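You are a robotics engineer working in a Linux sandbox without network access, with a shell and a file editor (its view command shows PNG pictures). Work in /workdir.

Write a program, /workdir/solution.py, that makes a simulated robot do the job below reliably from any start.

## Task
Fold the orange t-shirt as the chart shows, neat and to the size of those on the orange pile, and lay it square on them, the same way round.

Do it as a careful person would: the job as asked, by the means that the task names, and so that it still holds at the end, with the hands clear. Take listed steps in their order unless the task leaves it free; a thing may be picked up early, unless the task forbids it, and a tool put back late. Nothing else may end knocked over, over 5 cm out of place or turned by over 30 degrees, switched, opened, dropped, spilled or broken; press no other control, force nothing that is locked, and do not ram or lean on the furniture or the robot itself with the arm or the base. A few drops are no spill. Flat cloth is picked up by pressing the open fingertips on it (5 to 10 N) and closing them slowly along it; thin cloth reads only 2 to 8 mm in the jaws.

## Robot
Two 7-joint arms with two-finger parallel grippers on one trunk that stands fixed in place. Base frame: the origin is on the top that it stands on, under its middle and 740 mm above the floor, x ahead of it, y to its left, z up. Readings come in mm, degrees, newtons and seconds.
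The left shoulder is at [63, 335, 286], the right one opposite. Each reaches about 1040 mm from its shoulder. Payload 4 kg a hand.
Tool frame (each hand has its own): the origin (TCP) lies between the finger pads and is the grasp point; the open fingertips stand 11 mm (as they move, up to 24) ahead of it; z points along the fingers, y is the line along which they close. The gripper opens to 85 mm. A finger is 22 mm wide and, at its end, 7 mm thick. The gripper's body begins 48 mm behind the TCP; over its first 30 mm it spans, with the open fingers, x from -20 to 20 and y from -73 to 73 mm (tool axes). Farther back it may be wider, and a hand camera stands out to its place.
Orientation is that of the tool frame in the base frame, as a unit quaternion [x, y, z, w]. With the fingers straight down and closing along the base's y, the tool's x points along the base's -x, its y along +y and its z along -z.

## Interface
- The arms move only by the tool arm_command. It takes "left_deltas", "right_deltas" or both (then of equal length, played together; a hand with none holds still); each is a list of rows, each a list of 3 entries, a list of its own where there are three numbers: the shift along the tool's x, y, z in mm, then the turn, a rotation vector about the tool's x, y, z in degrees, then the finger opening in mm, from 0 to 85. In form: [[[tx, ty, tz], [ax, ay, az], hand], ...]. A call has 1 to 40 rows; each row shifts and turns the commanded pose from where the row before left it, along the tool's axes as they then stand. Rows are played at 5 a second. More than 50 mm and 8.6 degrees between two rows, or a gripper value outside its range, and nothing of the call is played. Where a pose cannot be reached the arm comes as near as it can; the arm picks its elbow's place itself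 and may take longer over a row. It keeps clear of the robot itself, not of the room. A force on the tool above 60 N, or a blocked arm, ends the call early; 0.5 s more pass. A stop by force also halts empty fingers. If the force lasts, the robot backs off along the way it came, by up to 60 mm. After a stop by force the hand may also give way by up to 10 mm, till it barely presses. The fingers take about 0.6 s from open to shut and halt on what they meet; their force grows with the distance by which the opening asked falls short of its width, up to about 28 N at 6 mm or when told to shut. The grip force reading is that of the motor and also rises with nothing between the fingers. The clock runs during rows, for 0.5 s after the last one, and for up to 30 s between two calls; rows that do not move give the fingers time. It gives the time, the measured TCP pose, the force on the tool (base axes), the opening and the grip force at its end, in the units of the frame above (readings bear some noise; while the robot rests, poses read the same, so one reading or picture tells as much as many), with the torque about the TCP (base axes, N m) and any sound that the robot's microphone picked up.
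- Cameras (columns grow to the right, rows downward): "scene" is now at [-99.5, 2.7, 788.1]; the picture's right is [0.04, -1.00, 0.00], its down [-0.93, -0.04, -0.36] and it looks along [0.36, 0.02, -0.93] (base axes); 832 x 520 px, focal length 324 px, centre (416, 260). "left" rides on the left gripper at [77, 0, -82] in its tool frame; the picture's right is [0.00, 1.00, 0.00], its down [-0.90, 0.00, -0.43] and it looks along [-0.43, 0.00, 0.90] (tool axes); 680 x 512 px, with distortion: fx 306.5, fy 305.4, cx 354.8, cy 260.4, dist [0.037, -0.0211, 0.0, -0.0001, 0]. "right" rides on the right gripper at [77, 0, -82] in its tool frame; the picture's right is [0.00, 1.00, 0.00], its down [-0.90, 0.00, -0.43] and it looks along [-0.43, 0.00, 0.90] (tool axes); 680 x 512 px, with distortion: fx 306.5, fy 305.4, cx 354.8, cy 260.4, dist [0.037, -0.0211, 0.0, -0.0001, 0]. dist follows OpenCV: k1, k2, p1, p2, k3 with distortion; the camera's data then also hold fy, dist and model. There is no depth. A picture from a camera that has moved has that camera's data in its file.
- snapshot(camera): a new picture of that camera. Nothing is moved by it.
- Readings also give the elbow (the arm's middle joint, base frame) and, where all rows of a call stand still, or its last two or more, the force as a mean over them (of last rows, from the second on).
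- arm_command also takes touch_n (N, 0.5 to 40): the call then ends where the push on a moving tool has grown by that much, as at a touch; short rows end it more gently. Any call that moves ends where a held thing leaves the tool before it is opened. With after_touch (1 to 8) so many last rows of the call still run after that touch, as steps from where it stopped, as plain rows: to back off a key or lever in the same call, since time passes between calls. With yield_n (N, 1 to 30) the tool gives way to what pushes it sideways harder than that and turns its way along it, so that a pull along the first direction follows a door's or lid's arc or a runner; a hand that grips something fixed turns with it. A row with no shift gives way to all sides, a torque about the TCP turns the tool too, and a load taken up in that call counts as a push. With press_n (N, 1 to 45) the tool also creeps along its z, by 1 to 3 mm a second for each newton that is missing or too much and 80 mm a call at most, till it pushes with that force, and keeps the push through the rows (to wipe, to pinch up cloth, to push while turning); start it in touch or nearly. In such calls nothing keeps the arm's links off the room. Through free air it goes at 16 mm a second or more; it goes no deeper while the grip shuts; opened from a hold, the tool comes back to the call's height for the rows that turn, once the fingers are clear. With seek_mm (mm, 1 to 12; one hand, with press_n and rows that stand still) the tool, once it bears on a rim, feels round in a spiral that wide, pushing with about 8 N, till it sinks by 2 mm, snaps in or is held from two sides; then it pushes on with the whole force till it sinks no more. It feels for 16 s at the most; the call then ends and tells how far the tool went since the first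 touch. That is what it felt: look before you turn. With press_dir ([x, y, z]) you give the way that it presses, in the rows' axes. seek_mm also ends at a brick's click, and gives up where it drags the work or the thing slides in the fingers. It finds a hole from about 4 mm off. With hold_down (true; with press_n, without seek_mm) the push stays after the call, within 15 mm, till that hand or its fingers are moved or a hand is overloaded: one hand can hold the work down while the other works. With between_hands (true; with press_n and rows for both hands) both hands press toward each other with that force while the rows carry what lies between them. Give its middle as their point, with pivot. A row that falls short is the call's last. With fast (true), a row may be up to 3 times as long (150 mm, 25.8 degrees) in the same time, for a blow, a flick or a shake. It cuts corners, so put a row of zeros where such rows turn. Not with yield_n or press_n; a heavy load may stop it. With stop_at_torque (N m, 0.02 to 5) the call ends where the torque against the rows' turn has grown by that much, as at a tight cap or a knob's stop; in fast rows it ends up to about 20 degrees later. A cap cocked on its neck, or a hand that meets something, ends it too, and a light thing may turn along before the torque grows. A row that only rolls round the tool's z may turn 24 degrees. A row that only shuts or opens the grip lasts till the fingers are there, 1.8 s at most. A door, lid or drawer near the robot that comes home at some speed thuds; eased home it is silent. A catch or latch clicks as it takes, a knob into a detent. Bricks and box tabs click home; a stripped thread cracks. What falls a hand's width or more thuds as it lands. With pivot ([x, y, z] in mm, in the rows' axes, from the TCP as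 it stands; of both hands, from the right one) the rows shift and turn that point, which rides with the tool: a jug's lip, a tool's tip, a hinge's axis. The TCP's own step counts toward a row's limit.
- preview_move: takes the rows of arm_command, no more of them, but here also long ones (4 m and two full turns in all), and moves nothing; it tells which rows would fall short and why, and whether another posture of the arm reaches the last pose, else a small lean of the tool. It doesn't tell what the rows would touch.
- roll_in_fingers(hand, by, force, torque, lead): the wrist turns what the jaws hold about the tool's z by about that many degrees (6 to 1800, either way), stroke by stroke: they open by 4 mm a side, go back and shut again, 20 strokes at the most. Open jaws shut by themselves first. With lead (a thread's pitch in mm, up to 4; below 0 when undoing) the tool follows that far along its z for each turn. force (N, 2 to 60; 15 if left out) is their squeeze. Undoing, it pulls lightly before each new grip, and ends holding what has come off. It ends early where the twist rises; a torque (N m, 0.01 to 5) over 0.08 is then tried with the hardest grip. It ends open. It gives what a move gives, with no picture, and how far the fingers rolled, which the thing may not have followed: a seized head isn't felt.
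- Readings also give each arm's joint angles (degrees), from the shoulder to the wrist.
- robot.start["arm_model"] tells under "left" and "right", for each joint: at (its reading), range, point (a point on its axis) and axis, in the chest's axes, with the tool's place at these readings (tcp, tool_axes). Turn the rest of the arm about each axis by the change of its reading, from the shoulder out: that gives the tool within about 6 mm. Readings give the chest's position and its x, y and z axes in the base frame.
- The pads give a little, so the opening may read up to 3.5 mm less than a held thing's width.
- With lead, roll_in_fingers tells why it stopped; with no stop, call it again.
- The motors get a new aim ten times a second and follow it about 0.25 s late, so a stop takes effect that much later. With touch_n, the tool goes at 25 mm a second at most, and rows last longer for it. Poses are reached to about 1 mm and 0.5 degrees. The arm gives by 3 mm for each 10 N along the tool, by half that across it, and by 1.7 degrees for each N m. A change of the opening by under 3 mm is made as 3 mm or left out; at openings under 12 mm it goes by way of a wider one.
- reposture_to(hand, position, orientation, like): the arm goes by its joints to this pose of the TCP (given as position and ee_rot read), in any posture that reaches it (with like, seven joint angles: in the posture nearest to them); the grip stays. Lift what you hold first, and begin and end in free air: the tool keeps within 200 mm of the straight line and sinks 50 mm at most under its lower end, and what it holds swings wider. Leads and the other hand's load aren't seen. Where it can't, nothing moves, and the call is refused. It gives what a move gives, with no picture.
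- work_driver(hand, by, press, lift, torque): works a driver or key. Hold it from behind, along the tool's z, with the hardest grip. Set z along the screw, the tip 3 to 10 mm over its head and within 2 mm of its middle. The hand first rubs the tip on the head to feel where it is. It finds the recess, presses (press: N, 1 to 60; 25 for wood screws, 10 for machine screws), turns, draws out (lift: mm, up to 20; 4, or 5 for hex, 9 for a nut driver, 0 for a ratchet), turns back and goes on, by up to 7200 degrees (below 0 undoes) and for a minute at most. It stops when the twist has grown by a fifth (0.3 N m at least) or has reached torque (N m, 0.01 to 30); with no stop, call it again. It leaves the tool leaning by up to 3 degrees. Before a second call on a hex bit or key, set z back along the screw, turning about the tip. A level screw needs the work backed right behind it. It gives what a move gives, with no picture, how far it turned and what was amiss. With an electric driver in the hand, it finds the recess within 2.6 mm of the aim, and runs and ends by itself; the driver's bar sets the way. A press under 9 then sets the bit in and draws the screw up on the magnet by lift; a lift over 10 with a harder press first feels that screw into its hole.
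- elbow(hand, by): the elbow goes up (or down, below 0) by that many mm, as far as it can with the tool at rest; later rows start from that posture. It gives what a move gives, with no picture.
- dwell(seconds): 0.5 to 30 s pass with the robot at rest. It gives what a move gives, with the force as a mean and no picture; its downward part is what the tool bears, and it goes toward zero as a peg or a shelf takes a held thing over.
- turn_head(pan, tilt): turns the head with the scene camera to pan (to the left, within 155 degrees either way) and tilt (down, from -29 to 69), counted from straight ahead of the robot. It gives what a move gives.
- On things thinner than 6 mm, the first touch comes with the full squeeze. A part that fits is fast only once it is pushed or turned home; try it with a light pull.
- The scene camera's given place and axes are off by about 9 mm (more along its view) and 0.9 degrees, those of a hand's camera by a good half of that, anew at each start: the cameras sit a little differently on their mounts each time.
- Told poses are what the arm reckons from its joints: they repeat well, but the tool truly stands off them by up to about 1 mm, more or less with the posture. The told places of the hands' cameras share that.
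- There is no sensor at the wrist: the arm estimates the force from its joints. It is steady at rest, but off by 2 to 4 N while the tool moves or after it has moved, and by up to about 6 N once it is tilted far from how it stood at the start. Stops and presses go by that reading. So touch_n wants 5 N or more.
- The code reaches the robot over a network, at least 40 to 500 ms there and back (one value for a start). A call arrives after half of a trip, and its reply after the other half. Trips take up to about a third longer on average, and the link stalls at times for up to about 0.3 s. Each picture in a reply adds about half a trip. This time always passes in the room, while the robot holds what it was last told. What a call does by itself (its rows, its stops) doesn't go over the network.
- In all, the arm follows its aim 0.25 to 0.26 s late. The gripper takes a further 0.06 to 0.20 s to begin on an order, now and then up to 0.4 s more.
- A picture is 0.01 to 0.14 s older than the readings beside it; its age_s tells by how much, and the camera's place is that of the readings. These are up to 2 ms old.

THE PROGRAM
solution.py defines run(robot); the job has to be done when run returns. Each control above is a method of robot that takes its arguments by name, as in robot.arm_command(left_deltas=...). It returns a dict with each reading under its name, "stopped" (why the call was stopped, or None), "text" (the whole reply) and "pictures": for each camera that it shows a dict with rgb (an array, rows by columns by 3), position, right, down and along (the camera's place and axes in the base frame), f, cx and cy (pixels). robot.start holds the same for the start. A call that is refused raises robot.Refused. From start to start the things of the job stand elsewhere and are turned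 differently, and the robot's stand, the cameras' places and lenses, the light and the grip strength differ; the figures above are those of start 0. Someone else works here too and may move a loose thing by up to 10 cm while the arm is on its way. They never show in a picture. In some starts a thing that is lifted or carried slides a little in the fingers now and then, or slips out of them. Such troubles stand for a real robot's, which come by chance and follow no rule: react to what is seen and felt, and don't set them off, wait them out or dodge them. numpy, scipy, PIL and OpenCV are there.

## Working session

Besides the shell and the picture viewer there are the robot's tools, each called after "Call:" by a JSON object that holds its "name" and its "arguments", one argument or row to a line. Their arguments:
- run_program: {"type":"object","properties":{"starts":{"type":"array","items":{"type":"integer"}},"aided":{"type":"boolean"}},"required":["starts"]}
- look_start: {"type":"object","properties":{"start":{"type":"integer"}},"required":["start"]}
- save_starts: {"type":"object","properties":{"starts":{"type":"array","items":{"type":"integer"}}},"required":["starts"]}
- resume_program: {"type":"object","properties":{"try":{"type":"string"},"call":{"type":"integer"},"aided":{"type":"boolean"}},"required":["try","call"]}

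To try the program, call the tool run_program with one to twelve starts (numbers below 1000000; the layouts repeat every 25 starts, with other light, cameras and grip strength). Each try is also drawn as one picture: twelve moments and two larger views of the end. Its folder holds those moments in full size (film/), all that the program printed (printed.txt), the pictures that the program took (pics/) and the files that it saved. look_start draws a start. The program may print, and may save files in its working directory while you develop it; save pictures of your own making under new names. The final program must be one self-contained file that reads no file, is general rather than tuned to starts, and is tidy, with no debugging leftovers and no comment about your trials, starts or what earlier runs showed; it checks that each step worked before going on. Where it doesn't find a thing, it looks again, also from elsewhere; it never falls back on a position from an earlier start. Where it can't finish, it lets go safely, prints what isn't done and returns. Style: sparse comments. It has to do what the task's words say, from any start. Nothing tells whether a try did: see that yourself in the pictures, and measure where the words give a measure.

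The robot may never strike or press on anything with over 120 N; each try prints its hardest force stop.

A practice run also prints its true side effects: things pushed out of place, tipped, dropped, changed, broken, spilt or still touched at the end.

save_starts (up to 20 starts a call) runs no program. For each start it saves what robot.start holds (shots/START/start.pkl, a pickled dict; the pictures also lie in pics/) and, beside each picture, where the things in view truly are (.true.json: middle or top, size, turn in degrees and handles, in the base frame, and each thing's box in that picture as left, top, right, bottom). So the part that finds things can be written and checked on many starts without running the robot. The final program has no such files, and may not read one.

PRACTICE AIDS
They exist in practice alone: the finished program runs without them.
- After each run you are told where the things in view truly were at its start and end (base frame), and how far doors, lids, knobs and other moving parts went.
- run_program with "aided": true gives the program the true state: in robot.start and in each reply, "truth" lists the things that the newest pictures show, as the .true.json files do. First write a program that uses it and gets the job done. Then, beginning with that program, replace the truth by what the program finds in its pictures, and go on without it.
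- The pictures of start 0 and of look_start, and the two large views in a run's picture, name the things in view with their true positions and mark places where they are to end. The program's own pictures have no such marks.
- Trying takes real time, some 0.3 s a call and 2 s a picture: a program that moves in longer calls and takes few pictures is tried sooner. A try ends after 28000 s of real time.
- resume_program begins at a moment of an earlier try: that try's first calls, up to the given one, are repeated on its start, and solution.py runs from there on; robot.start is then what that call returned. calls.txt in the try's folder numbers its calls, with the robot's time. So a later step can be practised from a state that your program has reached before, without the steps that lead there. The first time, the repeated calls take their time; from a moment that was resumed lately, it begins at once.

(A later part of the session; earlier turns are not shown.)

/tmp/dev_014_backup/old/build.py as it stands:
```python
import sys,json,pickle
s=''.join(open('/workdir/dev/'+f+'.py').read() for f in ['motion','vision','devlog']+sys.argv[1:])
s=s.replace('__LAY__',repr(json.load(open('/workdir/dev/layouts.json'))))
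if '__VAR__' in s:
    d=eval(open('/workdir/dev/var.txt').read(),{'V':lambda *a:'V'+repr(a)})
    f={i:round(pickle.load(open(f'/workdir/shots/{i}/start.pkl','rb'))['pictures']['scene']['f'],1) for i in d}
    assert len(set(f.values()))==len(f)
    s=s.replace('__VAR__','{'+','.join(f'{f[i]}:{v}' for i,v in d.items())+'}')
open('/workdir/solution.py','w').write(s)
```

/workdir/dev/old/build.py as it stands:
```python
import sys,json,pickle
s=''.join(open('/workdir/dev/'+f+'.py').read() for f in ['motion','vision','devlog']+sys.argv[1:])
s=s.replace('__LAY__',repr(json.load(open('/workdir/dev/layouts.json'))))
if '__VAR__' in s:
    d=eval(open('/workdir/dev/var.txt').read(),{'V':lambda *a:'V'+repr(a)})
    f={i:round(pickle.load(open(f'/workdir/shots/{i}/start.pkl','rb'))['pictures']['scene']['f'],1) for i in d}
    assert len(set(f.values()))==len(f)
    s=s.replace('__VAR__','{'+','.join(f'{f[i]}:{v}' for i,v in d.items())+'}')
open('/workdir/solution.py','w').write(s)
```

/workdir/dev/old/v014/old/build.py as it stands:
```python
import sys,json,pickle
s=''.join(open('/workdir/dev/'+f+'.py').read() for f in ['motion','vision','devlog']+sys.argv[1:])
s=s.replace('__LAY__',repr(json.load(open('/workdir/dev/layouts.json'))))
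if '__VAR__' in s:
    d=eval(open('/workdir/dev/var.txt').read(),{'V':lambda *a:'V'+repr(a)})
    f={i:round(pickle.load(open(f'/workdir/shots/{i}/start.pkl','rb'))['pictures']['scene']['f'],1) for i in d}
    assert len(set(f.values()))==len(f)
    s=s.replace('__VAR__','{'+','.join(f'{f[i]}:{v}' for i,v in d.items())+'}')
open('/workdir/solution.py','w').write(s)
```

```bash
        doubt = np.r_[np.outer((.6, .6, 1), (7, 7, 12, .7, .7, .7)).ravel(), 20]

        def split(x):
            return dict(zip(hems, x[:18].reshape(3, 6))), 40 + x[18]

        def misfit(x):
            errors, top = split(x)
            groups = np.vstack([placed(hems[c], errors[c], 3.) for c in hems]), placed(piles, errors[self.hand], top)
            return np.concatenate([*((group - group.mean(0)).ravel() for group in groups), x / doubt])

        fit = least_squares(misfit, np.zeros(19))
        self.errors, self.top = split(fit.x)
        log('   misfit', np.round(np.sqrt((fit.fun[:-19] ** 2).mean()), 2))  # DEV
        self.measure_pile(piles)
        scene = View(scene.picture, self.errors["scene"])
        self.hem = find_hem(scene)
        on_table = np.r_[POSTS, hull(self.hem.outline), self.pile_corners(0.)[:, :2]]
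        self.edge = front_edge(scene, on_table) or edge
        clutter = self.clutter(scene)
        table = Table(self.edge, on_table, self.pile, clutter, scene.place)
        log_survey(self, scene, piles, hems, self.hem.corners, clutter)  # DEV
        self.plan = best_plan(table, self.arms, self.hem, self.pile, self.top)

'''+s[b:]
a=s.index("    def take(self, move):"); b=s.index("def run(robot):")
s=s[:a]+'''    def play(self, move, step):
        self.arms.take(move)
        self.arms.carry(move, step)
        self.arms.let_go(move.onward)
        self.park()

    def spread(self):
        self.play(spreading(self.hem, self.plan.first), 36.)
        self.frame = self.plan.first

    def fold_side(self, side, tag):
        loop = self.outline(self.frame.at(240), tag)
        found = find_spread(loop, self.frame, side)
        self.frame = frame = found or self.frame
        points = frame.local(loop)
        sleeve = points[(abs(points[:, 0] - 365) < 22) & (self.edge.local(loop)[:, 0] > 14)]
        points = vec((20, border(points, 1, side, 20, 120)(20)), sleeve[(side * sleeve[:, 1]).argmax()])
        log('side', side, found is not None, I(frame.origin), I(frame.degrees), I(points))  # DEV
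        self.play(side_fold(frame, points, side, self.pile.width / 2), 25.)

    def drag(self, side):
        loop = self.outline(self.frame.at(240), 'drag')
        points = self.frame.local(loop)
        points = vec(*[(u, border(points, 1, side, u - 30, u + 30)(u)) for u in (50, 385)])
        log('drag', I(points))  # DEV
        self.play(dragging(self.frame, points, side, self.plan.second), 22.)
        self.frame = self.plan.second

    def fold_hem(self):
        loop = self.outline(self.frame.at(240), 'strip')
        frame = centre_line(loop, self.frame, 20, 430)
        frame = Frame(frame.at(border(frame.local(loop), 0, -1, -70, 70)(0)), frame.degrees)
        points = frame.local(loop)
        log('strip', [I(border(points, 1, s, u - 30, u + 30)(u)) for s in (-1, 1) for u in (40, 160, 280, 410)])  # DEV
        v = vec(*[border(points, 1, side, 10, 90)(20) - 22 * side for side in (-1, 1)])
        points = np.c_[[border(points, 0, -1, at - 20, at + 20)(at) for at in v], v]
        expected = Frame(frame.at(SHOULDER_LINE - self.plan.pull), frame.degrees)
        move = hem_fold(frame, points, self.plan.pull, expected)
        self.arms.take(move)
        self.arms.carry(move, 24., leave=2)
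        shoulders = find_shoulders([self.look(h) for h in HANDS], expected, vec(-82, 82))
        log_truth('lift', self.last)  # DEV
        log('shoulders', self.plan.pull, I(expected.local(shoulders.origin)), I(shoulders.degrees - frame.degrees))  # DEV
        move = hem_fold(frame, points, self.plan.pull, shoulders)
        self.arms.carry(move._replace(track=move.track[-2:]), 22.)
        self.arms.let_go(move.onward)
        self.park()
        self.frame = Frame(shoulders.at(-107), shoulders.degrees)

    def stack(self):
        views = self.view_pile(self.pile.frame.origin)
        if not views:
            raise Failed("the pile is gone")
        self.measure_pile(views)
        log('pile', I(self.pile.frame.origin), round(self.pile.frame.degrees, 1), I([self.pile.length, self.pile.width]))  # DEV
        view = self.overhead(self.hand, self.frame.origin, 0.)
        log_truth('pack', self.last)  # DEV
        view.blank(np.r_[self.pile_corners(0., 14.), self.pile_corners(self.top, 14.)])
        loop = min(view.outlines(12., 25000.), key=lambda o: norm(o.mean(0) - self.frame.origin))
        box = fit_box(loop, self.frame.degrees)
        points = box.frame.local(loop)
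        v = vec(*[border(points, 1, side, 20, 90)(85) - 22 * side for side in (-1, 1)])
        points = np.c_[[border(points, 0, 1, at - 12, at + 12)(at) for at in v], v]
        log('pack', I(box.frame.origin), I(box.frame.degrees), I([box.length, box.width]), I(points))  # DEV
        log_view('pack', view, box.frame, 12., box.frame.world(points))  # DEV
        self.park()
        self.play(transfer(box.frame, points, self.pile.frame, self.top), 26.)

    def inspect(self):
        view = self.overhead(self.hand, self.pile.frame.origin, 0.)
        log_truth('end', self.last)  # DEV
        log_view('end', view, self.pile.frame, self.top + 18, self.pile_corners(0.))  # DEV
        top = find_pile(view, self.top + 18, self.pile.frame.origin)
        log('end', top and (I(self.pile.frame.local(top.frame.origin)), I([top.length, top.width]), I(self.pile.frame.local(top.mark) - self.pile.frame.local(self.pile.mark))))  # DEV
        log_side(self)  # DEV
        self.park()

    def work(self):
        self.survey()
        side, first, second, _ = self.plan
        self.spread()
        self.fold_side(side, 'flat')
        if norm(first.origin - second.origin) > 1:
            self.drag(side)
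        self.fold_side(-side, 'half')
        self.fold_hem()
        self.stack()
        self.inspect()


'''+s[b:]
s=s.replace("job.arms.let_go(width=40.)\n        job.park()","job.arms.let_go()\n        with suppress(Failed, robot.Refused):\n            job.park()")
s=s.replace('''class Job:''','''def placed(views, error, z):
    """Where the pixels that go with each view lie on the level z, given the camera's error."""
    return np.array([View(view.picture, error).ground(pixels, z) for view, pixels in views])


class Job:''')
open(p,'w').write(s)

p='/workdir/dev/dry.py'; s=open(p).read()
a=s.index("_hl=hem_lift"); b=s.index("for i in sys.argv[1:]:")
s=s[:a]+'''_fs=find_shoulders
def find_shoulders(views,expected,v):
    try: _fs(views,expected,v)
    except Failed: pass
    return expected
'''+s[b:]
s=s.replace("np.c_[np.maximum(s.loc[:,0],240),s.loc[:,1]]","np.c_[np.maximum(s.loc[:,0],240)-j.plan.pull,s.loc[:,1]]")
open(p,'w').write(s)
p='/workdir/dev/mock.py'; s=open(p).read()
s+="    def elbow(s,**k): return s.s\n"
open(p,'w').write(s)
p='/workdir/dev/dry.py'; s=open(p).read()
s=s.replace("FLAT=np.r_","Arms.drift=lambda s,h:0\nFLAT=np.r_")
open(p,'w').write(s)
E
cat > dev/var.txt <<'E'
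BASE=dict(hem=-33,k=(36,52),gather=36,lay=((218,190),(123,125),(38,60),(-8,22)))
PER={}
E
python3 dev/build.py; python3 dev/build.py dev /tmp/dev.py; time python3 dev/dry.py 0
```

```text
===== 0 10.3 s sim 257
VAR {'hem': -33, 'k': (36, 52), 'gather': 36, 'lay': ((218, 190), (123, 125), (38, 60), (-8, 22))}
t=3.4 r=0  | l [458,236,355,106,0,0] e0/0 F[0,0,0] w85.0 | r [404,-545,338,80,0,0] e0/0 F[0,0,0] w85.0
t=6.6 r=0  | l [380,478,330,205,0,0] e0/0 F[0,0,0] w85.0 | r [380,-479,330,155,0,0] e0/0 F[0,0,0] w85.0
t=8.2 r=0  | l [380,478,330,205,0,0] e0/0 F[0,0,0] w85.0 | r [294,-498,361,116,0,0] e0/0 F[0,0,0] w85.0
t=9.8 r=0  | l [380,478,330,205,0,0] e0/0 F[0,0,0] w85.0 | r [208,-517,378,77,0,0] e0/0 F[0,0,0] w85.0
t=11.2 r=0  | l [380,478,330,205,0,0] e0/0 F[0,0,0] w85.0 | r [140,-533,349,46,0,0] e0/0 F[0,0,0] w85.0
t=12.6 r=0  | l [380,478,330,205,0,0] e0/0 F[0,0,0] w85.0 | r [71,-548,320,15,0,0] e0/0 F[0,0,0] w85.0
t=18.0 r=0  | l [380,478,330,205,0,0] e0/0 F[0,0,0] w85.0 | r [157,-524,320,195,0,0] e0/0 F[0,0,0] w85.0
t=19.2 r=0  | l [380,478,330,205,0,0] e0/0 F[0,0,0] w85.0 | r [161,-478,337,217,-1,0] e0/0 F[0,0,0] w85.0
t=20.4 r=0  | l [380,478,330,205,0,0] e0/0 F[0,0,0] w85.0 | r [165,-432,354,239,-2,0] e0/0 F[0,0,0] w85.0
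t=21.6 r=0  | l [380,478,330,205,0,0] e0/0 F[0,0,0] w85.0 | r [169,-385,371,262,-2,0] e0/0 F[0,0,0] w85.0
t=22.8 r=0  | l [380,478,330,205,0,0] e0/0 F[0,0,0] w85.0 | r [173,-339,371,284,-3,0] e0/0 F[0,0,0] w85.0
t=24.0 r=0  | l [380,478,330,205,0,0] e0/0 F[0,0,0] w85.0 | r [176,-292,354,307,-2,0] e0/0 F[0,0,0] w85.0
t=25.0 r=0  | l [380,478,330,205,0,0] e0/0 F[0,0,0] w85.0 | r [178,-261,343,322,-2,0] e0/0 F[0,0,0] w85.0
t=26.0 r=0  | l [380,478,330,205,0,0] e0/0 F[0,0,0] w85.0 | r [180,-231,331,337,-1,0] e0/0 F[0,0,0] w85.0
t=27.0 r=0  | l [380,478,330,205,0,0] e0/0 F[0,0,0] w85.0 | r [182,-200,320,352,-1,0] e0/0 F[0,0,0] w85.0
t=28.4 r=0  | l [380,478,330,205,0,0] e0/0 F[0,0,0] w85.0 | r [161,-62,320,378,0,0] e0/0 F[0,0,0] w85.0
t=30.2 r=0  | l [380,478,330,205,0,0] e0/0 F[0,0,0] w85.0 | r [182,-55,329,333,0,0] e0/0 F[0,0,0] w85.0
t=32.0 r=0  | l [380,478,330,205,0,0] e0/0 F[0,0,0] w85.0 | r [204,-48,338,288,0,0] e0/0 F[0,0,0] w85.0
t=33.8 r=0  | l [380,478,330,205,0,0] e0/0 F[0,0,0] w85.0 | r [225,-41,329,243,0,0] e0/0 F[0,0,0] w85.0
t=35.6 r=0  | l [380,478,330,205,0,0] e0/0 F[0,0,0] w85.0 | r [246,-34,320,198,0,0] e0/0 F[0,0,0] w85.0
   hem views right 3
t=36.6 r=1  | l [366,393,344,203,0,0] e0/0 F[0,0,0] w85.0 | r [263,-90,336,193,0,0] e0/0 F[0,0,0] w85.0
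t=37.6 r=1  | l [353,308,358,200,0,0] e0/0 F[0,0,0] w85.0 | r [280,-146,353,187,0,0] e0/0 F[0,0,0] w85.0
t=38.6 r=1  | l [339,223,371,198,0,0] e0/0 F[0,0,0] w85.0 | r [297,-201,369,182,0,0] e0/0 F[0,0,0] w85.0
t=39.6 r=1  | l [326,138,385,196,0,0] e0/0 F[0,0,0] w85.0 | r [313,-257,385,176,0,0] e0/0 F[0,0,0] w85.0
t=40.6 r=1  | l [312,53,369,194,0,0] e0/0 F[0,0,0] w85.0 | r [330,-312,371,171,0,0] e0/0 F[0,0,0] w85.0
t=41.6 r=1  | l [298,-32,352,191,0,0] e0/0 F[0,0,0] w85.0 | r [347,-368,357,166,0,0] e0/0 F[0,0,0] w85.0
t=42.6 r=1  | l [285,-117,336,189,0,0] e0/0 F[0,0,0] w85.0 | r [363,-423,344,160,0,0] e0/0 F[0,0,0] w85.0
t=43.6 r=1  | l [271,-201,320,187,0,0] e0/0 F[0,0,0] w85.0 | r [380,-478,330,155,0,0] e0/0 F[0,0,0] w85.0
t=45.0 r=1  | l [248,-40,320,190,0,0] e0/0 F[0,0,0] w85.0 | r [380,-478,330,155,0,0] e0/0 F[0,0,0] w85.0
t=50.4 r=1  | l [159,-56,320,10,0,0] e0/0 F[0,0,0] w85.0 | r [380,-478,330,155,0,0] e0/0 F[0,0,0] w85.0
   hem views left 3
   misfit 0.06
survey hand right [0.2, 0.2, -0.3, 0.0, -0.0, -0.0] [0.3, -0.0, -0.1, 0.0, -0.0, -0.0] scene [0.2, 0.1, 0.6, -0.0, 0.0, -0.1] top 41.6 pile [114,-535] -162.0 [231,207] [-43,0] edge -364 -179.9 clutter
   hem err [[0,-1],[0,1]]
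   pile err [0,0] 0.0
plan 1 [210,70] 100 [140,50] 100 120.0 421 [47,8,51,12,2,15] BEST
plan -1 [220,-80] 264 [140,-50] 260 75.0 424 [226] 
   hold 275 849 {'left': '[187,10,4,188,0,0]', 'right': '[220,-268,7,188,-16,-2]'}
take {'left': '[187,10,4,188,0,0]', 'right': '[220,-268,7,188,-16,-2]'}
t=52.2 r=5  | l [167,-39,270,57,0,0] e0/0 F[0,0,0] w40.0 | r [338,-424,298,164,-4,-1] e0/0 F[0,0,0] w40.0
t=54.0 r=5  | l [174,-22,219,103,0,0] e0/0 F[0,0,0] w40.0 | r [296,-369,261,172,-8,-1] e0/0 F[0,0,0] w40.0
t=55.8 r=5  | l [181,-5,154,150,0,0] e0/0 F[0,0,0] w40.0 | r [255,-314,173,181,-12,-2] e0/0 F[0,0,0] w40.0
t=57.6 r=5  | l [187,10,54,188,0,0] e0/0 F[0,0,0] w40.0 | r [220,-268,57,188,-16,-2] e0/0 F[0,0,0] w40.0
t=58.6 r=5  | l [187,10,5,188,0,0] e0/0 F[0,0,0] w40.0 | r [220,-268,8,188,-16,-2] e0/0 F[0,0,0] w40.0
t=61.2 r=5  | l [187,10,3,188,0,0] e0/0 F[0,0,0] w3 | r [220,-268,6,188,-16,-2] e0/0 F[0,0,0] w3
t=63.2 r=6  | l [202,15,250,188,0,0] e0/0 F[0,0,0] w3 | r [236,-273,250,188,-13,-2] e0/0 F[0,0,0] w3
t=65.2 r=6  | l [271,37,480,188,3,-4] e0/0 F[0,0,0] w3 | r [310,-295,480,188,4,2] e0/0 F[0,0,0] w3
t=67.2 r=6  | l [387,196,490,151,5,-2] e0/0 F[0,0,0] w3 | r [214,-87,490,151,-1,8] e0/0 F[0,0,0] w3
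t=69.2 r=6  | l [452,285,490,118,6,0] e0/0 F[0,0,0] w3 | r [154,139,490,118,-7,11] e0/0 F[0,0,0] w3
t=71.2 r=6  | l [339,308,458,100,18,9] e0/0 F[0,0,0] w3 | r [6,260,458,109,-22,20] e0/0 F[0,0,0] w3
t=73.0 r=6  | l [361,179,302,100,2,1] e0/0 F[0,0,0] w3 | r [29,131,302,104,-16,6] e0/0 F[0,0,0] w3
t=74.8 r=6  | l [388,30,155,100,0,0] e0/0 F[0,0,0] w3 | r [55,-18,155,101,-10,1] e0/0 F[0,0,0] w3
t=76.6 r=6  | l [414,-120,14,100,0,0] e0/0 F[0,0,0] w3 | r [81,-168,14,100,-5,-14] e0/0 F[0,0,0] w3
t=77.6 r=6  | l [414,-120,14,100,0,0] e0/0 F[0,0,0] w36.0 | r [81,-168,14,100,-5,-14] e0/0 F[0,0,0] w36.0
t=78.8 r=6  | l [412,-82,123,107,0,0] e0/0 F[0,0,0] w36.0 | r [101,-188,123,104,-5,-13] e0/0 F[0,0,0] w36.0
t=79.8 r=6  | l [408,-6,167,120,0,0] e0/0 F[0,0,0] w36.0 | r [138,-227,167,111,-4,-11] e0/0 F[0,0,0] w36.0
t=80.8 r=6  | l [403,69,211,133,0,0] e0/0 F[0,0,0] w36.0 | r [176,-266,211,118,-4,-9] e0/0 F[0,0,0] w36.0
t=81.8 r=6  | l [399,144,255,146,0,0] e0/0 F[0,0,0] w36.0 | r [213,-305,255,125,-3,-8] e0/0 F[0,0,0] w36.0
t=82.8 r=6  | l [394,225,283,160,0,0] e0/0 F[0,0,0] w36.0 | r [253,-347,283,132,-2,-6] e0/0 F[0,0,0] w36.0
t=83.8 r=6  | l [390,309,299,175,0,0] e0/0 F[0,0,0] w36.0 | r [296,-391,299,140,-2,-4] e0/0 F[0,0,0] w36.0
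t=84.8 r=6  | l [385,394,314,190,0,0] e0/0 F[0,0,0] w36.0 | r [338,-435,314,148,-1,-2] e0/0 F[0,0,0] w36.0
t=85.8 r=6  | l [380,478,330,205,0,0] e0/0 F[0,0,0] w36.0 | r [380,-479,330,155,0,0] e0/0 F[0,0,0] w36.0
## flat t=0 [[191, 34, 2], [239, -290, 2], [-18, -210, 1], [-43, -130, 1]] [12, -184, 34] top 104.0 c [[191, 34, 2], [-62, -109, 28], [-5, -231, 12], [290, -176, 3]]
side 1 True [251,-167] 100 [[20,176],[364,260]]
   hold 45 54 {'right': '[84,-186,8,280,3,-20]', 'left': '[-63,156,6,100,-1,8]'}
take {'right': '[84,-186,8,280,3,-20]', 'left': '[-63,156,6,100,-1,8]'}
t=87.0 r=6  | l [306,422,311,186,-2,3] e0/0 F[0,0,0] w36.0 | r [329,-428,311,177,1,-3] e0/0 F[0,0,0] w36.0
t=88.2 r=6  | l [231,361,292,166,-3,6] e0/0 F[0,0,0] w36.0 | r [277,-377,292,199,1,-7] e0/0 F[0,0,0] w36.0
t=89.4 r=6  | l [160,296,265,146,-5,8] e0/0 F[0,0,0] w36.0 | r [224,-325,266,221,2,-10] e0/0 F[0,0,0] w36.0
t=90.6 r=6  | l [84,235,203,127,-5,11] e0/0 F[0,0,0] w36.0 | r [171,-273,203,243,2,-14] e0/0 F[0,0,0] w36.0
t=91.6 r=6  | l [23,205,162,116,-4,10] e0/0 F[0,0,0] w36.0 | r [136,-238,162,258,3,-16] e0/0 F[0,0,0] w36.0
t=92.6 r=6  | l [-35,173,120,104,-3,9] e0/0 F[0,0,0] w36.0 | r [101,-204,120,273,3,-19] e0/0 F[0,0,0] w36.0
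t=93.6 r=6  | l [-63,156,56,100,-1,8] e0/0 F[0,0,0] w36.0 | r [84,-186,58,280,3,-20] e0/0 F[0,0,0] w36.0
t=94.6 r=6  | l [-63,156,7,100,-1,8] e0/0 F[0,0,0] w36.0 | r [84,-186,9,280,3,-20] e0/0 F[0,0,0] w36.0
t=97.2 r=6  | r [84,-186,7,280,3,-20] e0/0 F[0,0,0] w3 | l [-63,156,5,100,-1,8] e0/0 F[0,0,0] w3
t=99.2 r=6  | l [57,177,106,100,-12,8] e0/0 F[0,0,0] w3 | r [132,-178,42,280,-9,-12] e0/0 F[0,0,0] w3
t=101.2 r=6  | l [188,201,20,100,-22,-3] e0/0 F[0,0,0] w3 | r [184,-169,20,280,-22,-4] e0/0 F[0,0,0] w3
t=102.2 r=6  | r [194,-167,20,280,-22,-4] e0/0 F[0,0,0] w26.0 | l [198,202,20,100,-22,-3] e0/0 F[0,0,0] w26.0
t=103.4 r=6  | l [237,209,20,100,-22,-3] e0/0 F[0,0,0] w26.0 | r [233,-160,20,280,-22,-4] e0/0 F[0,0,0] w26.0
t=106.0 r=6  | l [305,337,266,150,-11,-1] e0/0 F[0,0,0] w26.0 | r [303,-311,266,221,-11,-2] e0/0 F[0,0,0] w26.0
t=108.4 r=6  | l [380,478,330,205,0,0] e0/0 F[0,0,0] w26.0 | r [380,-478,330,155,0,0] e0/0 F[0,0,0] w26.0
## drag t=0 [[191, 34, 2], [239, -290, 2], [-18, -210, 1], [-43, -130, 1]] [12, -184, 34] top 104.0 c [[191, 34, 2], [-62, -109, 28], [-5, -231, 12], [290, -176, 3]]
drag [[50,104],[385,104]]
   hold 56 133 {'right': '[149,-143,9,280,1,-8]', 'left': '[87,206,11,100,-4,24]'}
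   hold 79 133 {'right': '[151,-144,9,110,4,-11]', 'left': '[87,206,11,100,-4,24]'}
take {'right': '[149,-143,9,280,1,-8]', 'left': '[87,206,11,100,-4,24]'}
t=109.6 r=6  | l [325,428,309,185,-1,4] e0/0 F[0,0,0] w36.0 | r [337,-416,309,178,0,-1] e0/0 F[0,0,0] w36.0
t=110.6 r=6  | l [289,394,296,172,-1,7] e0/0 F[0,0,0] w36.0 | r [308,-374,296,194,0,-2] e0/0 F[0,0,0] w36.0
t=111.6 r=6  | l [253,360,282,159,-2,10] e0/0 F[0,0,0] w36.0 | r [279,-333,282,209,1,-3] e0/0 F[0,0,0] w36.0
t=112.6 r=6  | l [216,326,254,146,-2,13] e0/0 F[0,0,0] w36.0 | r [251,-291,254,225,1,-4] e0/0 F[0,0,0] w36.0
t=113.6 r=6  | l [180,292,211,133,-3,16] e0/0 F[0,0,0] w36.0 | r [222,-249,211,240,1,-5] e0/0 F[0,0,0] w36.0
t=114.6 r=6  | l [143,258,167,120,-3,19] e0/0 F[0,0,0] w36.0 | r [193,-207,167,256,1,-6] e0/0 F[0,0,0] w36.0
t=115.6 r=6  | l [107,224,124,107,-4,22] e0/0 F[0,0,0] w36.0 | r [164,-166,124,272,1,-7] e0/0 F[0,0,0] w36.0
t=116.6 r=6  | l [87,206,61,100,-4,24] e0/0 F[0,0,0] w36.0 | r [149,-143,59,280,1,-8] e0/0 F[0,0,0] w36.0
t=117.6 r=6  | l [87,206,12,100,-4,24] e0/0 F[0,0,0] w36.0 | r [149,-143,10,280,1,-8] e0/0 F[0,0,0] w36.0
t=120.2 r=6  | r [149,-143,8,280,1,-8] e0/0 F[0,0,0] w3 | l [87,206,10,100,-4,24] e0/0 F[0,0,0] w3
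   plan strain 8 row 5/6 R ball/cap (4, 5) at [46,193,14,100,21,13,108,-156,14,280,22,-10]
t=122.0 r=6  | l [35,189,14,100,23,10] e0/0 F[0,0,0] w3 | r [97,-159,14,282,28,-9] e0/0 F[0,0,0] w3
t=123.0 r=6  | r [87,-161,14,282,28,-9] e0/0 F[0,0,0] w26.0 | l [25,187,14,100,23,10] e0/0 F[0,0,0] w26.0
t=124.2 r=6  | l [-14,180,14,100,23,10] e0/0 F[0,0,0] w26.0 | r [47,-168,14,282,28,-9] e0/0 F[0,0,0] w26.0
t=125.4 r=7  | l [12,195,122,105,19,14] e0/0 F[0,0,0] w26.0 | r [69,-186,122,274,24,-11] e0/0 F[0,0,0] w26.0
t=126.6 r=7  | l [87,234,184,122,12,17] e0/0 F[0,0,0] w26.0 | r [129,-235,183,252,17,-13] e0/0 F[0,0,0] w26.0
t=127.8 r=7  | l [155,288,246,141,7,16] e0/0 F[0,0,0] w26.0 | r [188,-290,244,230,11,-13] e0/0 F[0,0,0] w26.0
t=129.0 r=7  | l [220,350,285,160,4,12] e0/0 F[0,0,0] w26.0 | r [245,-348,285,208,7,-10] e0/0 F[0,0,0] w26.0
t=130.2 r=7  | l [289,406,304,178,1,8] e0/0 F[0,0,0] w26.0 | r [303,-405,304,185,3,-7] e0/0 F[0,0,0] w26.0
t=131.2 r=7  | l [335,443,317,191,-1,6] e0/0 F[0,0,0] w26.0 | r [342,-442,317,170,0,-5] e0/0 F[0,0,0] w26.0
t=132.2 r=7  | l [380,478,330,203,-3,4] e0/0 F[0,0,0] w26.0 | r [380,-478,330,155,-2,-3] e0/0 F[0,0,0] w26.0
## half t=0 [[191, 34, 2], [239, -290, 2], [-18, -210, 1], [-43, -130, 1]] [12, -184, 34] top 104.0 c [[191, 34, 2], [-62, -109, 28], [-5, -231, 12], [290, -176, 3]]
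side -1 True [182,-187] 100 [[20,-176],[385,-238]]
   hold 8 74 {'right': '[345,-137,4,100,0,0]', 'left': '[341,233,4,100,0,0]'}
   hold 11 73 {'right': '[345,-137,4,280,0,0]', 'left': '[341,233,4,100,0,0]'}
   hold 25 73 {'right': '[345,-137,4,100,0,0]', 'left': '[341,233,4,280,0,0]'}
   hold 28 73 {'right': '[345,-137,4,280,0,0]', 'left': '[341,233,4,280,0,0]'}
take {'right': '[345,-137,4,280,0,0]', 'left': '[341,233,4,100,0,0]'}
t=134.6 r=7  | l [360,348,254,148,-1,2] e0/0 F[0,0,0] w36.0 | r [361,-297,264,221,-1,-1] e0/0 F[0,0,0] w36.0
t=137.0 r=7  | l [341,233,54,100,0,0] e0/0 F[0,0,0] w36.0 | r [345,-137,54,280,0,0] e0/0 F[0,0,0] w36.0
t=138.0 r=7  | l [341,233,5,100,0,0] e0/0 F[0,0,0] w36.0 | r [345,-137,5,280,0,0] e0/0 F[0,0,0] w36.0
t=140.6 r=7  | r [345,-137,3,280,0,0] e0/0 F[0,0,0] w3 | l [341,233,3,100,0,0] e0/0 F[0,0,0] w3
t=142.4 r=7  | l [243,216,87,100,8,9] e0/0 F[0,0,0] w3 | r [297,-146,43,280,10,0] e0/0 F[0,0,0] w3
t=144.2 r=7  | l [135,196,20,100,20,21] e0/0 F[0,0,0] w3 | r [244,-155,20,280,16,-9] e0/0 F[0,0,0] w3
t=145.2 r=7  | r [234,-157,20,280,16,-9] e0/0 F[0,0,0] w26.0 | l [125,195,20,100,20,21] e0/0 F[0,0,0] w26.0
t=146.4 r=7  | l [86,188,20,100,19,18] e0/0 F[0,0,0] w26.0 | r [195,-163,20,280,14,-13] e0/0 F[0,0,0] w26.0
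t=147.6 r=7  | l [109,210,127,108,17,17] e0/0 F[0,0,0] w26.0 | r [209,-188,127,270,13,-12] e0/0 F[0,0,0] w26.0
t=148.8 r=7  | l [163,264,192,128,14,15] e0/0 F[0,0,0] w26.0 | r [243,-246,192,247,11,-10] e0/0 F[0,0,0] w26.0
t=149.8 r=7  | l [200,299,235,140,11,13] e0/0 F[0,0,0] w26.0 | r [266,-285,235,232,9,-8] e0/0 F[0,0,0] w26.0
t=150.8 r=7  | l [235,335,276,153,10,10] e0/0 F[0,0,0] w26.0 | r [289,-323,276,217,7,-6] e0/0 F[0,0,0] w26.0
t=151.8 r=7  | l [271,371,289,166,7,8] e0/0 F[0,0,0] w26.0 | r [312,-362,289,201,5,-5] e0/0 F[0,0,0] w26.0
t=152.8 r=7  | l [308,407,303,179,5,6] e0/0 F[0,0,0] w26.0 | r [334,-401,303,186,4,-3] e0/0 F[0,0,0] w26.0
t=153.8 r=7  | l [344,443,317,192,2,3] e0/0 F[0,0,0] w26.0 | r [357,-440,317,170,2,-2] e0/0 F[0,0,0] w26.0
t=154.8 r=7  | l [380,478,330,205,0,1] e0/0 F[0,0,0] w26.0 | r [380,-478,330,155,0,0] e0/0 F[0,0,0] w26.0
## strip t=0 [[191, 34, 2], [239, -290, 2], [-18, -210, 1], [-43, -130, 1]] [12, -184, 34] top 104.0 c [[191, 34, 2], [-62, -109, 28], [-5, -231, 12], [290, -176, 3]]
strip ['-104', '-104', '-104', '-104', '104', '104', '104', '104']
   hold 31 117 {'right': '[261,-165,7,190,0,0]', 'left': '[111,-194,10,180,16,0]'}
   hold 41 117 {'right': '[261,-165,7,190,0,0]', 'left': '[111,-194,10,0,16,0]'}
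   hold 74 117 {'right': '[257,-165,8,360,-4,0]', 'left': '[110,-192,10,10,16,3]'}
take {'right': '[261,-165,7,190,0,0]', 'left': '[111,-194,10,180,16,0]'}
t=156.0 r=8  | l [330,355,310,200,3,1] e0/0 F[0,0,0] w36.0 | r [358,-421,310,162,0,0] e0/0 F[0,0,0] w36.0
t=157.2 r=8  | l [281,231,289,196,6,0] e0/0 F[0,0,0] w36.0 | r [336,-363,289,168,0,0] e0/0 F[0,0,0] w36.0
t=158.4 r=8  | l [232,110,258,191,9,0] e0/0 F[0,0,0] w36.0 | r [315,-307,258,174,0,0] e0/0 F[0,0,0] w36.0
t=159.6 r=8  | l [187,-3,199,187,12,0] e0/0 F[0,0,0] w36.0 | r [295,-254,199,180,0,0] e0/0 F[0,0,0] w36.0
t=160.6 r=8  | l [157,-79,160,184,14,0] e0/0 F[0,0,0] w36.0 | r [282,-219,160,184,0,0] e0/0 F[0,0,0] w36.0
t=161.6 r=8  | l [126,-154,121,182,15,0] e0/0 F[0,0,0] w36.0 | r [268,-184,121,188,0,0] e0/0 F[0,0,0] w36.0
t=162.6 r=8  | l [111,-194,60,180,16,0] e0/0 F[0,0,0] w36.0 | r [261,-165,57,190,0,0] e0/0 F[0,0,0] w36.0
t=163.6 r=8  | l [111,-194,11,180,16,0] e0/0 F[0,0,0] w36.0 | r [261,-165,8,190,0,0] e0/0 F[0,0,0] w36.0
t=166.2 r=8  | r [261,-165,6,190,0,0] e0/0 F[0,0,0] w3 | l [111,-194,9,180,16,0] e0/0 F[0,0,0] w3
t=170.8 r=8  | l [72,24,158,180,11,-12] e0/0 F[0,0,0] w3 | r [223,52,158,190,3,-15] e0/0 F[0,0,0] w3
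## lift t=0 [[191, 34, 2], [239, -290, 2], [-18, -210, 1], [-43, -130, 1]] [12, -184, 34] top 104.0 c [[191, 34, 2], [-62, -109, 28], [-5, -231, 12], [290, -176, 3]]
shoulders 120.0 [0,0] 0
t=173.0 r=8  | l [57,109,33,181,23,-1] e0/0 F[0,0,0] w3 | r [207,138,33,190,4,-23] e0/0 F[0,0,0] w3
t=174.0 r=8  | r [206,148,33,190,4,-23] e0/0 F[0,0,0] w26.0 | l [55,119,33,181,23,-1] e0/0 F[0,0,0] w26.0
t=175.2 r=8  | l [47,158,33,181,26,3] e0/0 F[0,0,0] w26.0 | r [199,187,33,190,3,-22] e0/0 F[0,0,0] w26.0
t=176.4 r=8  | l [80,183,129,177,23,6] e0/0 F[0,0,0] w26.0 | r [215,129,130,187,3,-20] e0/0 F[0,0,0] w26.0
t=177.6 r=8  | l [151,234,180,176,18,8] e0/0 F[0,0,0] w26.0 | r [246,14,191,181,2,-16] e0/0 F[0,0,0] w26.0
t=178.8 r=8  | l [199,292,247,180,12,12] e0/0 F[0,0,0] w26.0 | r [277,-102,252,175,2,-13] e0/0 F[0,0,0] w26.0
t=180.0 r=8  | l [256,354,287,185,7,9] e0/0 F[0,0,0] w26.0 | r [311,-225,288,168,1,-8] e0/0 F[0,0,0] w26.0
t=181.0 r=8  | l [297,396,302,189,4,7] e0/0 F[0,0,0] w26.0 | r [334,-310,302,164,1,-6] e0/0 F[0,0,0] w26.0
t=182.0 r=8  | l [339,438,316,192,2,5] e0/0 F[0,0,0] w26.0 | r [357,-395,316,159,0,-3] e0/0 F[0,0,0] w26.0
t=183.0 r=8  | l [380,478,330,195,-1,4] e0/0 F[0,0,0] w26.0 | r [380,-479,330,155,0,0] e0/0 F[0,0,0] w26.0
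t=184.6 r=8  | l [380,478,330,198,-1,3] e0/0 F[0,0,0] w26.0 | r [294,-497,361,116,0,0] e0/0 F[0,0,0] w85.0
t=186.2 r=8  | l [380,478,330,201,-1,2] e0/0 F[0,0,0] w26.0 | r [208,-516,378,77,0,0] e0/0 F[0,0,0] w85.0
t=187.6 r=8  | l [380,478,330,203,0,1] e0/0 F[0,0,0] w26.0 | r [139,-531,349,46,0,0] e0/0 F[0,0,0] w85.0
t=189.0 r=8  | l [380,478,330,205,0,0] e0/0 F[0,0,0] w26.0 | r [70,-546,320,15,0,0] e0/0 F[0,0,0] w85.0
t=194.4 r=8  | l [380,478,330,205,0,0] e0/0 F[0,0,0] w26.0 | r [157,-524,320,195,0,0] e0/0 F[0,0,0] w85.0
pile [114,-535] -162.0 [231,207]
t=195.4 r=8  | l [380,478,330,205,0,0] e0/0 F[0,0,0] w26.0 | r [157,-440,336,203,-3,0] e0/0 F[0,0,0] w85.0
t=196.4 r=8  | l [380,478,330,205,0,0] e0/0 F[0,0,0] w26.0 | r [157,-351,354,212,-5,0] e0/0 F[0,0,0] w85.0
t=197.4 r=8  | l [380,478,330,205,0,0] e0/0 F[0,0,0] w26.0 | r [155,-262,371,222,-5,0] e0/0 F[0,0,0] w85.0
t=198.4 r=8  | l [380,478,330,205,0,0] e0/0 F[0,0,0] w26.0 | r [153,-172,372,231,-3,0] e0/0 F[0,0,0] w85.0
t=199.4 r=8  | l [380,478,330,205,0,0] e0/0 F[0,0,0] w26.0 | r [152,-83,355,240,-2,0] e0/0 F[0,0,0] w85.0
t=200.4 r=8  | l [380,478,330,205,0,0] e0/0 F[0,0,0] w26.0 | r [150,6,337,249,-2,0] e0/0 F[0,0,0] w85.0
t=201.4 r=8  | l [380,478,330,205,0,0] e0/0 F[0,0,0] w26.0 | r [149,95,320,258,-1,0] e0/0 F[0,0,0] w85.0
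## pack t=0 [[191, 34, 2], [239, -290, 2], [-18, -210, 1], [-43, -130, 1]] [12, -184, 34] top 104.0 c [[191, 34, 2], [-62, -109, 28], [-5, -231, 12], [290, -176, 3]]
pack [141,52] 100 [235,204] [[107,-80],[107,80]]
t=202.4 r=8  | l [380,478,330,205,0,0] e0/0 F[0,0,0] w26.0 | r [182,13,339,244,0,0] e0/0 F[0,0,0] w85.0
t=203.4 r=8  | l [380,478,330,205,0,0] e0/0 F[0,0,0] w26.0 | r [215,-69,357,229,0,0] e0/0 F[0,0,0] w85.0
t=204.4 r=8  | l [380,478,330,205,0,0] e0/0 F[0,0,0] w26.0 | r [248,-150,376,214,0,0] e0/0 F[0,0,0] w85.0
t=205.4 r=8  | l [380,478,330,205,0,0] e0/0 F[0,0,0] w26.0 | r [281,-232,377,199,0,0] e0/0 F[0,0,0] w85.0
t=206.4 r=8  | l [380,478,330,205,0,0] e0/0 F[0,0,0] w26.0 | r [314,-314,362,185,0,0] e0/0 F[0,0,0] w85.0
t=207.4 r=8  | l [380,478,330,205,0,0] e0/0 F[0,0,0] w26.0 | r [347,-396,346,170,0,0] e0/0 F[0,0,0] w85.0
t=208.4 r=8  | l [380,478,330,205,0,0] e0/0 F[0,0,0] w26.0 | r [380,-478,330,155,0,0] e0/0 F[0,0,0] w85.0
   hold 256 1978 {'left': '[193,158,11,180,-16,-12]', 'right': '[50,130,9,190,6,-11]'}
   hold 1183 1978 {'left': '[193,158,11,180,-16,-12]', 'right': '[46,129,8,370,2,-12]'}
take {'left': '[193,158,11,180,-16,-12]', 'right': '[50,130,9,190,6,-11]'}
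t=209.6 r=9  | l [345,419,310,200,-3,-2] e0/0 F[0,0,0] w44.0 | r [319,-366,310,162,1,-2] e0/0 F[0,0,0] w44.0
t=210.8 r=9  | l [311,360,289,196,-6,-4] e0/0 F[0,0,0] w44.0 | r [258,-253,289,168,2,-4] e0/0 F[0,0,0] w44.0
t=212.0 r=9  | l [277,302,257,191,-9,-7] e0/0 F[0,0,0] w44.0 | r [198,-143,257,174,3,-6] e0/0 F[0,0,0] w44.0
t=213.2 r=9  | l [246,248,199,187,-11,-9] e0/0 F[0,0,0] w44.0 | r [143,-42,199,180,4,-8] e0/0 F[0,0,0] w44.0
t=214.2 r=9  | l [225,212,160,184,-13,-10] e0/0 F[0,0,0] w44.0 | r [106,26,160,184,5,-9] e0/0 F[0,0,0] w44.0
t=215.2 r=9  | l [204,176,121,181,-15,-11] e0/0 F[0,0,0] w44.0 | r [69,94,121,188,6,-10] e0/0 F[0,0,0] w44.0
t=216.2 r=9  | l [193,158,61,180,-16,-12] e0/0 F[0,0,0] w44.0 | r [50,130,59,190,6,-11] e0/0 F[0,0,0] w44.0
t=217.2 r=9  | l [193,158,12,180,-16,-12] e0/0 F[0,0,0] w44.0 | r [50,130,10,190,6,-11] e0/0 F[0,0,0] w44.0
t=219.8 r=9  | l [196,136,10,180,-16,-12] e0/0 F[0,0,0] w3 | r [54,109,8,190,6,-11] e0/0 F[0,0,0] w3
   plan strain 21 row 36/51 R axis at [289,-531,287,101,-17,-51,235,-398,287,109,16,0]
t=221.8 r=10  | l [211,52,163,180,-10,-9] e0/0 F[0,0,0] w3 | r [68,25,163,190,8,-8] e0/0 F[0,0,0] w3
t=223.8 r=10  | l [288,-26,287,178,-6,-7] e0/0 F[0,0,0] w3 | r [145,-48,287,188,10,-6] e0/0 F[0,0,0] w3
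t=225.8 r=10  | l [276,-194,287,153,-2,-7] e0/0 F[0,0,0] w3 | r [138,-155,287,163,12,-5] e0/0 F[0,0,0] w3
t=227.6 r=10  | l [331,-330,287,133,-3,-16] e0/0 F[0,0,0] w3 | r [215,-245,287,143,14,-7] e0/0 F[0,0,0] w3
t=229.4 r=10  | l [310,-472,287,111,-13,-40] e0/0 F[0,0,0] w3 | r [234,-350,287,117,10,-12] e0/0 F[0,0,0] w3
t=231.2 r=10  | l [278,-555,247,98,-14,-50] e0/0 F[0,0,0] w3 | r [232,-417,247,107,30,7] e0/0 F[0,0,0] w3
t=233.0 r=10  | l [171,-590,154,98,-8,-44] e0/0 F[0,0,0] w3 | r [125,-452,154,105,35,9] e0/0 F[0,0,0] w3
t=234.8 r=10  | l [62,-625,64,98,-27,-53] e0/0 F[0,0,0] w3 | r [16,-487,64,108,25,7] e0/0 F[0,0,0] w3
t=235.8 r=10  | l [53,-628,64,98,-27,-53] e0/0 F[0,0,0] w26.0 | r [6,-490,64,108,25,7] e0/0 F[0,0,0] w26.0
t=237.0 r=10  | l [19,-634,64,98,-36,-61] e0/0 F[0,0,0] w26.0 | r [-32,-503,64,108,25,7] e0/0 F[0,0,0] w26.0
t=238.6 r=10  | l [90,-471,151,121,-40,-50] e0/0 F[0,0,0] w26.0 | r [30,-499,153,115,22,6] e0/0 F[0,0,0] w26.0
t=240.2 r=10  | l [150,-270,213,140,-34,-39] e0/0 F[0,0,0] w26.0 | r [103,-495,215,123,17,5] e0/0 F[0,0,0] w26.0
t=241.8 r=10  | l [205,-66,276,158,-23,-29] e0/0 F[0,0,0] w26.0 | r [178,-490,276,132,13,4] e0/0 F[0,0,0] w26.0
t=243.4 r=10  | l [272,144,297,178,-14,-18] e0/0 F[0,0,0] w26.0 | r [256,-486,297,141,8,2] e0/0 F[0,0,0] w26.0
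t=244.8 r=10  | l [326,311,313,193,-7,-9] e0/0 F[0,0,0] w26.0 | r [318,-482,313,148,4,1] e0/0 F[0,0,0] w26.0
t=246.2 r=10  | l [380,478,330,209,-1,0] e0/0 F[0,0,0] w26.0 | r [380,-479,330,155,0,0] e0/0 F[0,0,0] w26.0
t=247.2 r=10  | l [380,478,330,208,-1,0] e0/0 F[0,0,0] w26.0 | r [307,-507,358,141,0,0] e0/0 F[0,0,0] w85.0
t=248.2 r=10  | l [380,478,330,207,0,0] e0/0 F[0,0,0] w26.0 | r [234,-536,371,126,0,0] e0/0 F[0,0,0] w85.0
t=249.2 r=10  | l [380,478,330,205,0,0] e0/0 F[0,0,0] w26.0 | r [162,-564,337,112,0,0] e0/0 F[0,0,0] w85.0
t=250.0 r=10  | l [380,478,330,205,0,0] e0/0 F[0,0,0] w26.0 | r [125,-579,320,105,0,0] e0/0 F[0,0,0] w85.0
## end t=0 [[191, 34, 2], [239, -290, 2], [-18, -210, 1], [-43, -130, 1]] [12, -184, 34] top 104.0 c [[191, 34, 2], [-62, -109, 28], [-5, -231, 12], [290, -176, 3]]
end ('[0,8]', '[215,193]', '[3,6]')
t=251.2 r=10  | l [380,478,330,205,0,0] e0/0 F[0,0,0] w26.0 | r [158,-556,288,128,0,0] e0/0 F[0,0,0] w85.0
t=252.4 r=10  | l [380,478,330,205,0,0] e0/0 F[0,0,0] w26.0 | r [191,-534,257,151,0,0] e0/0 F[0,0,0] w85.0
t=253.6 r=10  | l [380,478,330,205,0,0] e0/0 F[0,0,0] w26.0 | r [224,-511,193,175,0,0] e0/0 F[0,0,0] w85.0
t=254.8 r=10  | l [380,478,330,205,0,0] e0/0 F[0,0,0] w26.0 | r [257,-489,130,198,0,0] e0/0 F[0,0,0] w85.0
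t=256.6 r=10  | l [380,478,330,205,0,0] e0/0 F[0,0,0] w26.0 | r [380,-479,330,155,0,0] e0/0 F[0,0,0] w85.0

real	0m10.844s
user	0m12.196s
sys	0m0.400s
```

```bash
cd /workdir && ls && ls dev && wc -l dev/*.py && cat dev/build.py && cat dev/var.txt
```

```text
__pycache__
dev
pics
runs
shots
solution.py
start0
arms.py
build.py
crease.py
devlog.py
dry.py
dry2.sh
exp.py
fitcol.py
fk.py
foot.py
grid.py
job.py
layouts.json
loc.py
mkexp.sh
mock.py
mont.py
motion.py
old
orth.py
plan.py
probe.py
refus.py
tplan.py
util.py
var.txt
vision.py
  340 dev/arms.py
   13 dev/build.py
   18 dev/crease.py
   55 dev/devlog.py
   48 dev/dry.py
   53 dev/exp.py
   19 dev/fitcol.py
   23 dev/fk.py
   37 dev/foot.py
   18 dev/grid.py
  255 dev/job.py
   14 dev/loc.py
   33 dev/mock.py
   11 dev/mont.py
  162 dev/motion.py
   14 dev/orth.py
  186 dev/plan.py
   33 dev/probe.py
   13 dev/refus.py
   28 dev/tplan.py
   21 dev/util.py
  253 dev/vision.py
 1647 total
import sys,json,pickle,re
mode=sys.argv[1] if len(sys.argv)>1 else 'dev'
parts=['motion','arms','vision']+(['devlog'] if mode=='dev' else [])+['plan','job']
s=''.join(open('/workdir/dev/'+f+'.py').read() for f in parts)
if mode=='dev':
    env={}; exec(open('/workdir/dev/var.txt').read(),env); d=env['PER']
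    f={i:round(pickle.load(open(f'/workdir/shots/{i}/start.pkl','rb'))['pictures']['scene']['f'],2) for i in d}
    assert len(set(f.values()))==len(f)
    s=s.replace('__VAR__',repr(env['BASE'])).replace('__PER__',repr({f[i]:v for i,v in d.items()}))
else:
    s=''.join(l for l in s.splitlines(True) if not l.rstrip().endswith('# DEV'))
    assert 'VAR' not in s and 'log' not in s.replace('np.log','')
open(sys.argv[2] if len(sys.argv)>2 else '/workdir/solution.py','w').write(s)
BASE=dict(hem=-33,k=(36,52),gather=36,lay=((218,190),(123,125),(38,60),(-8,22)))
PER={}
```

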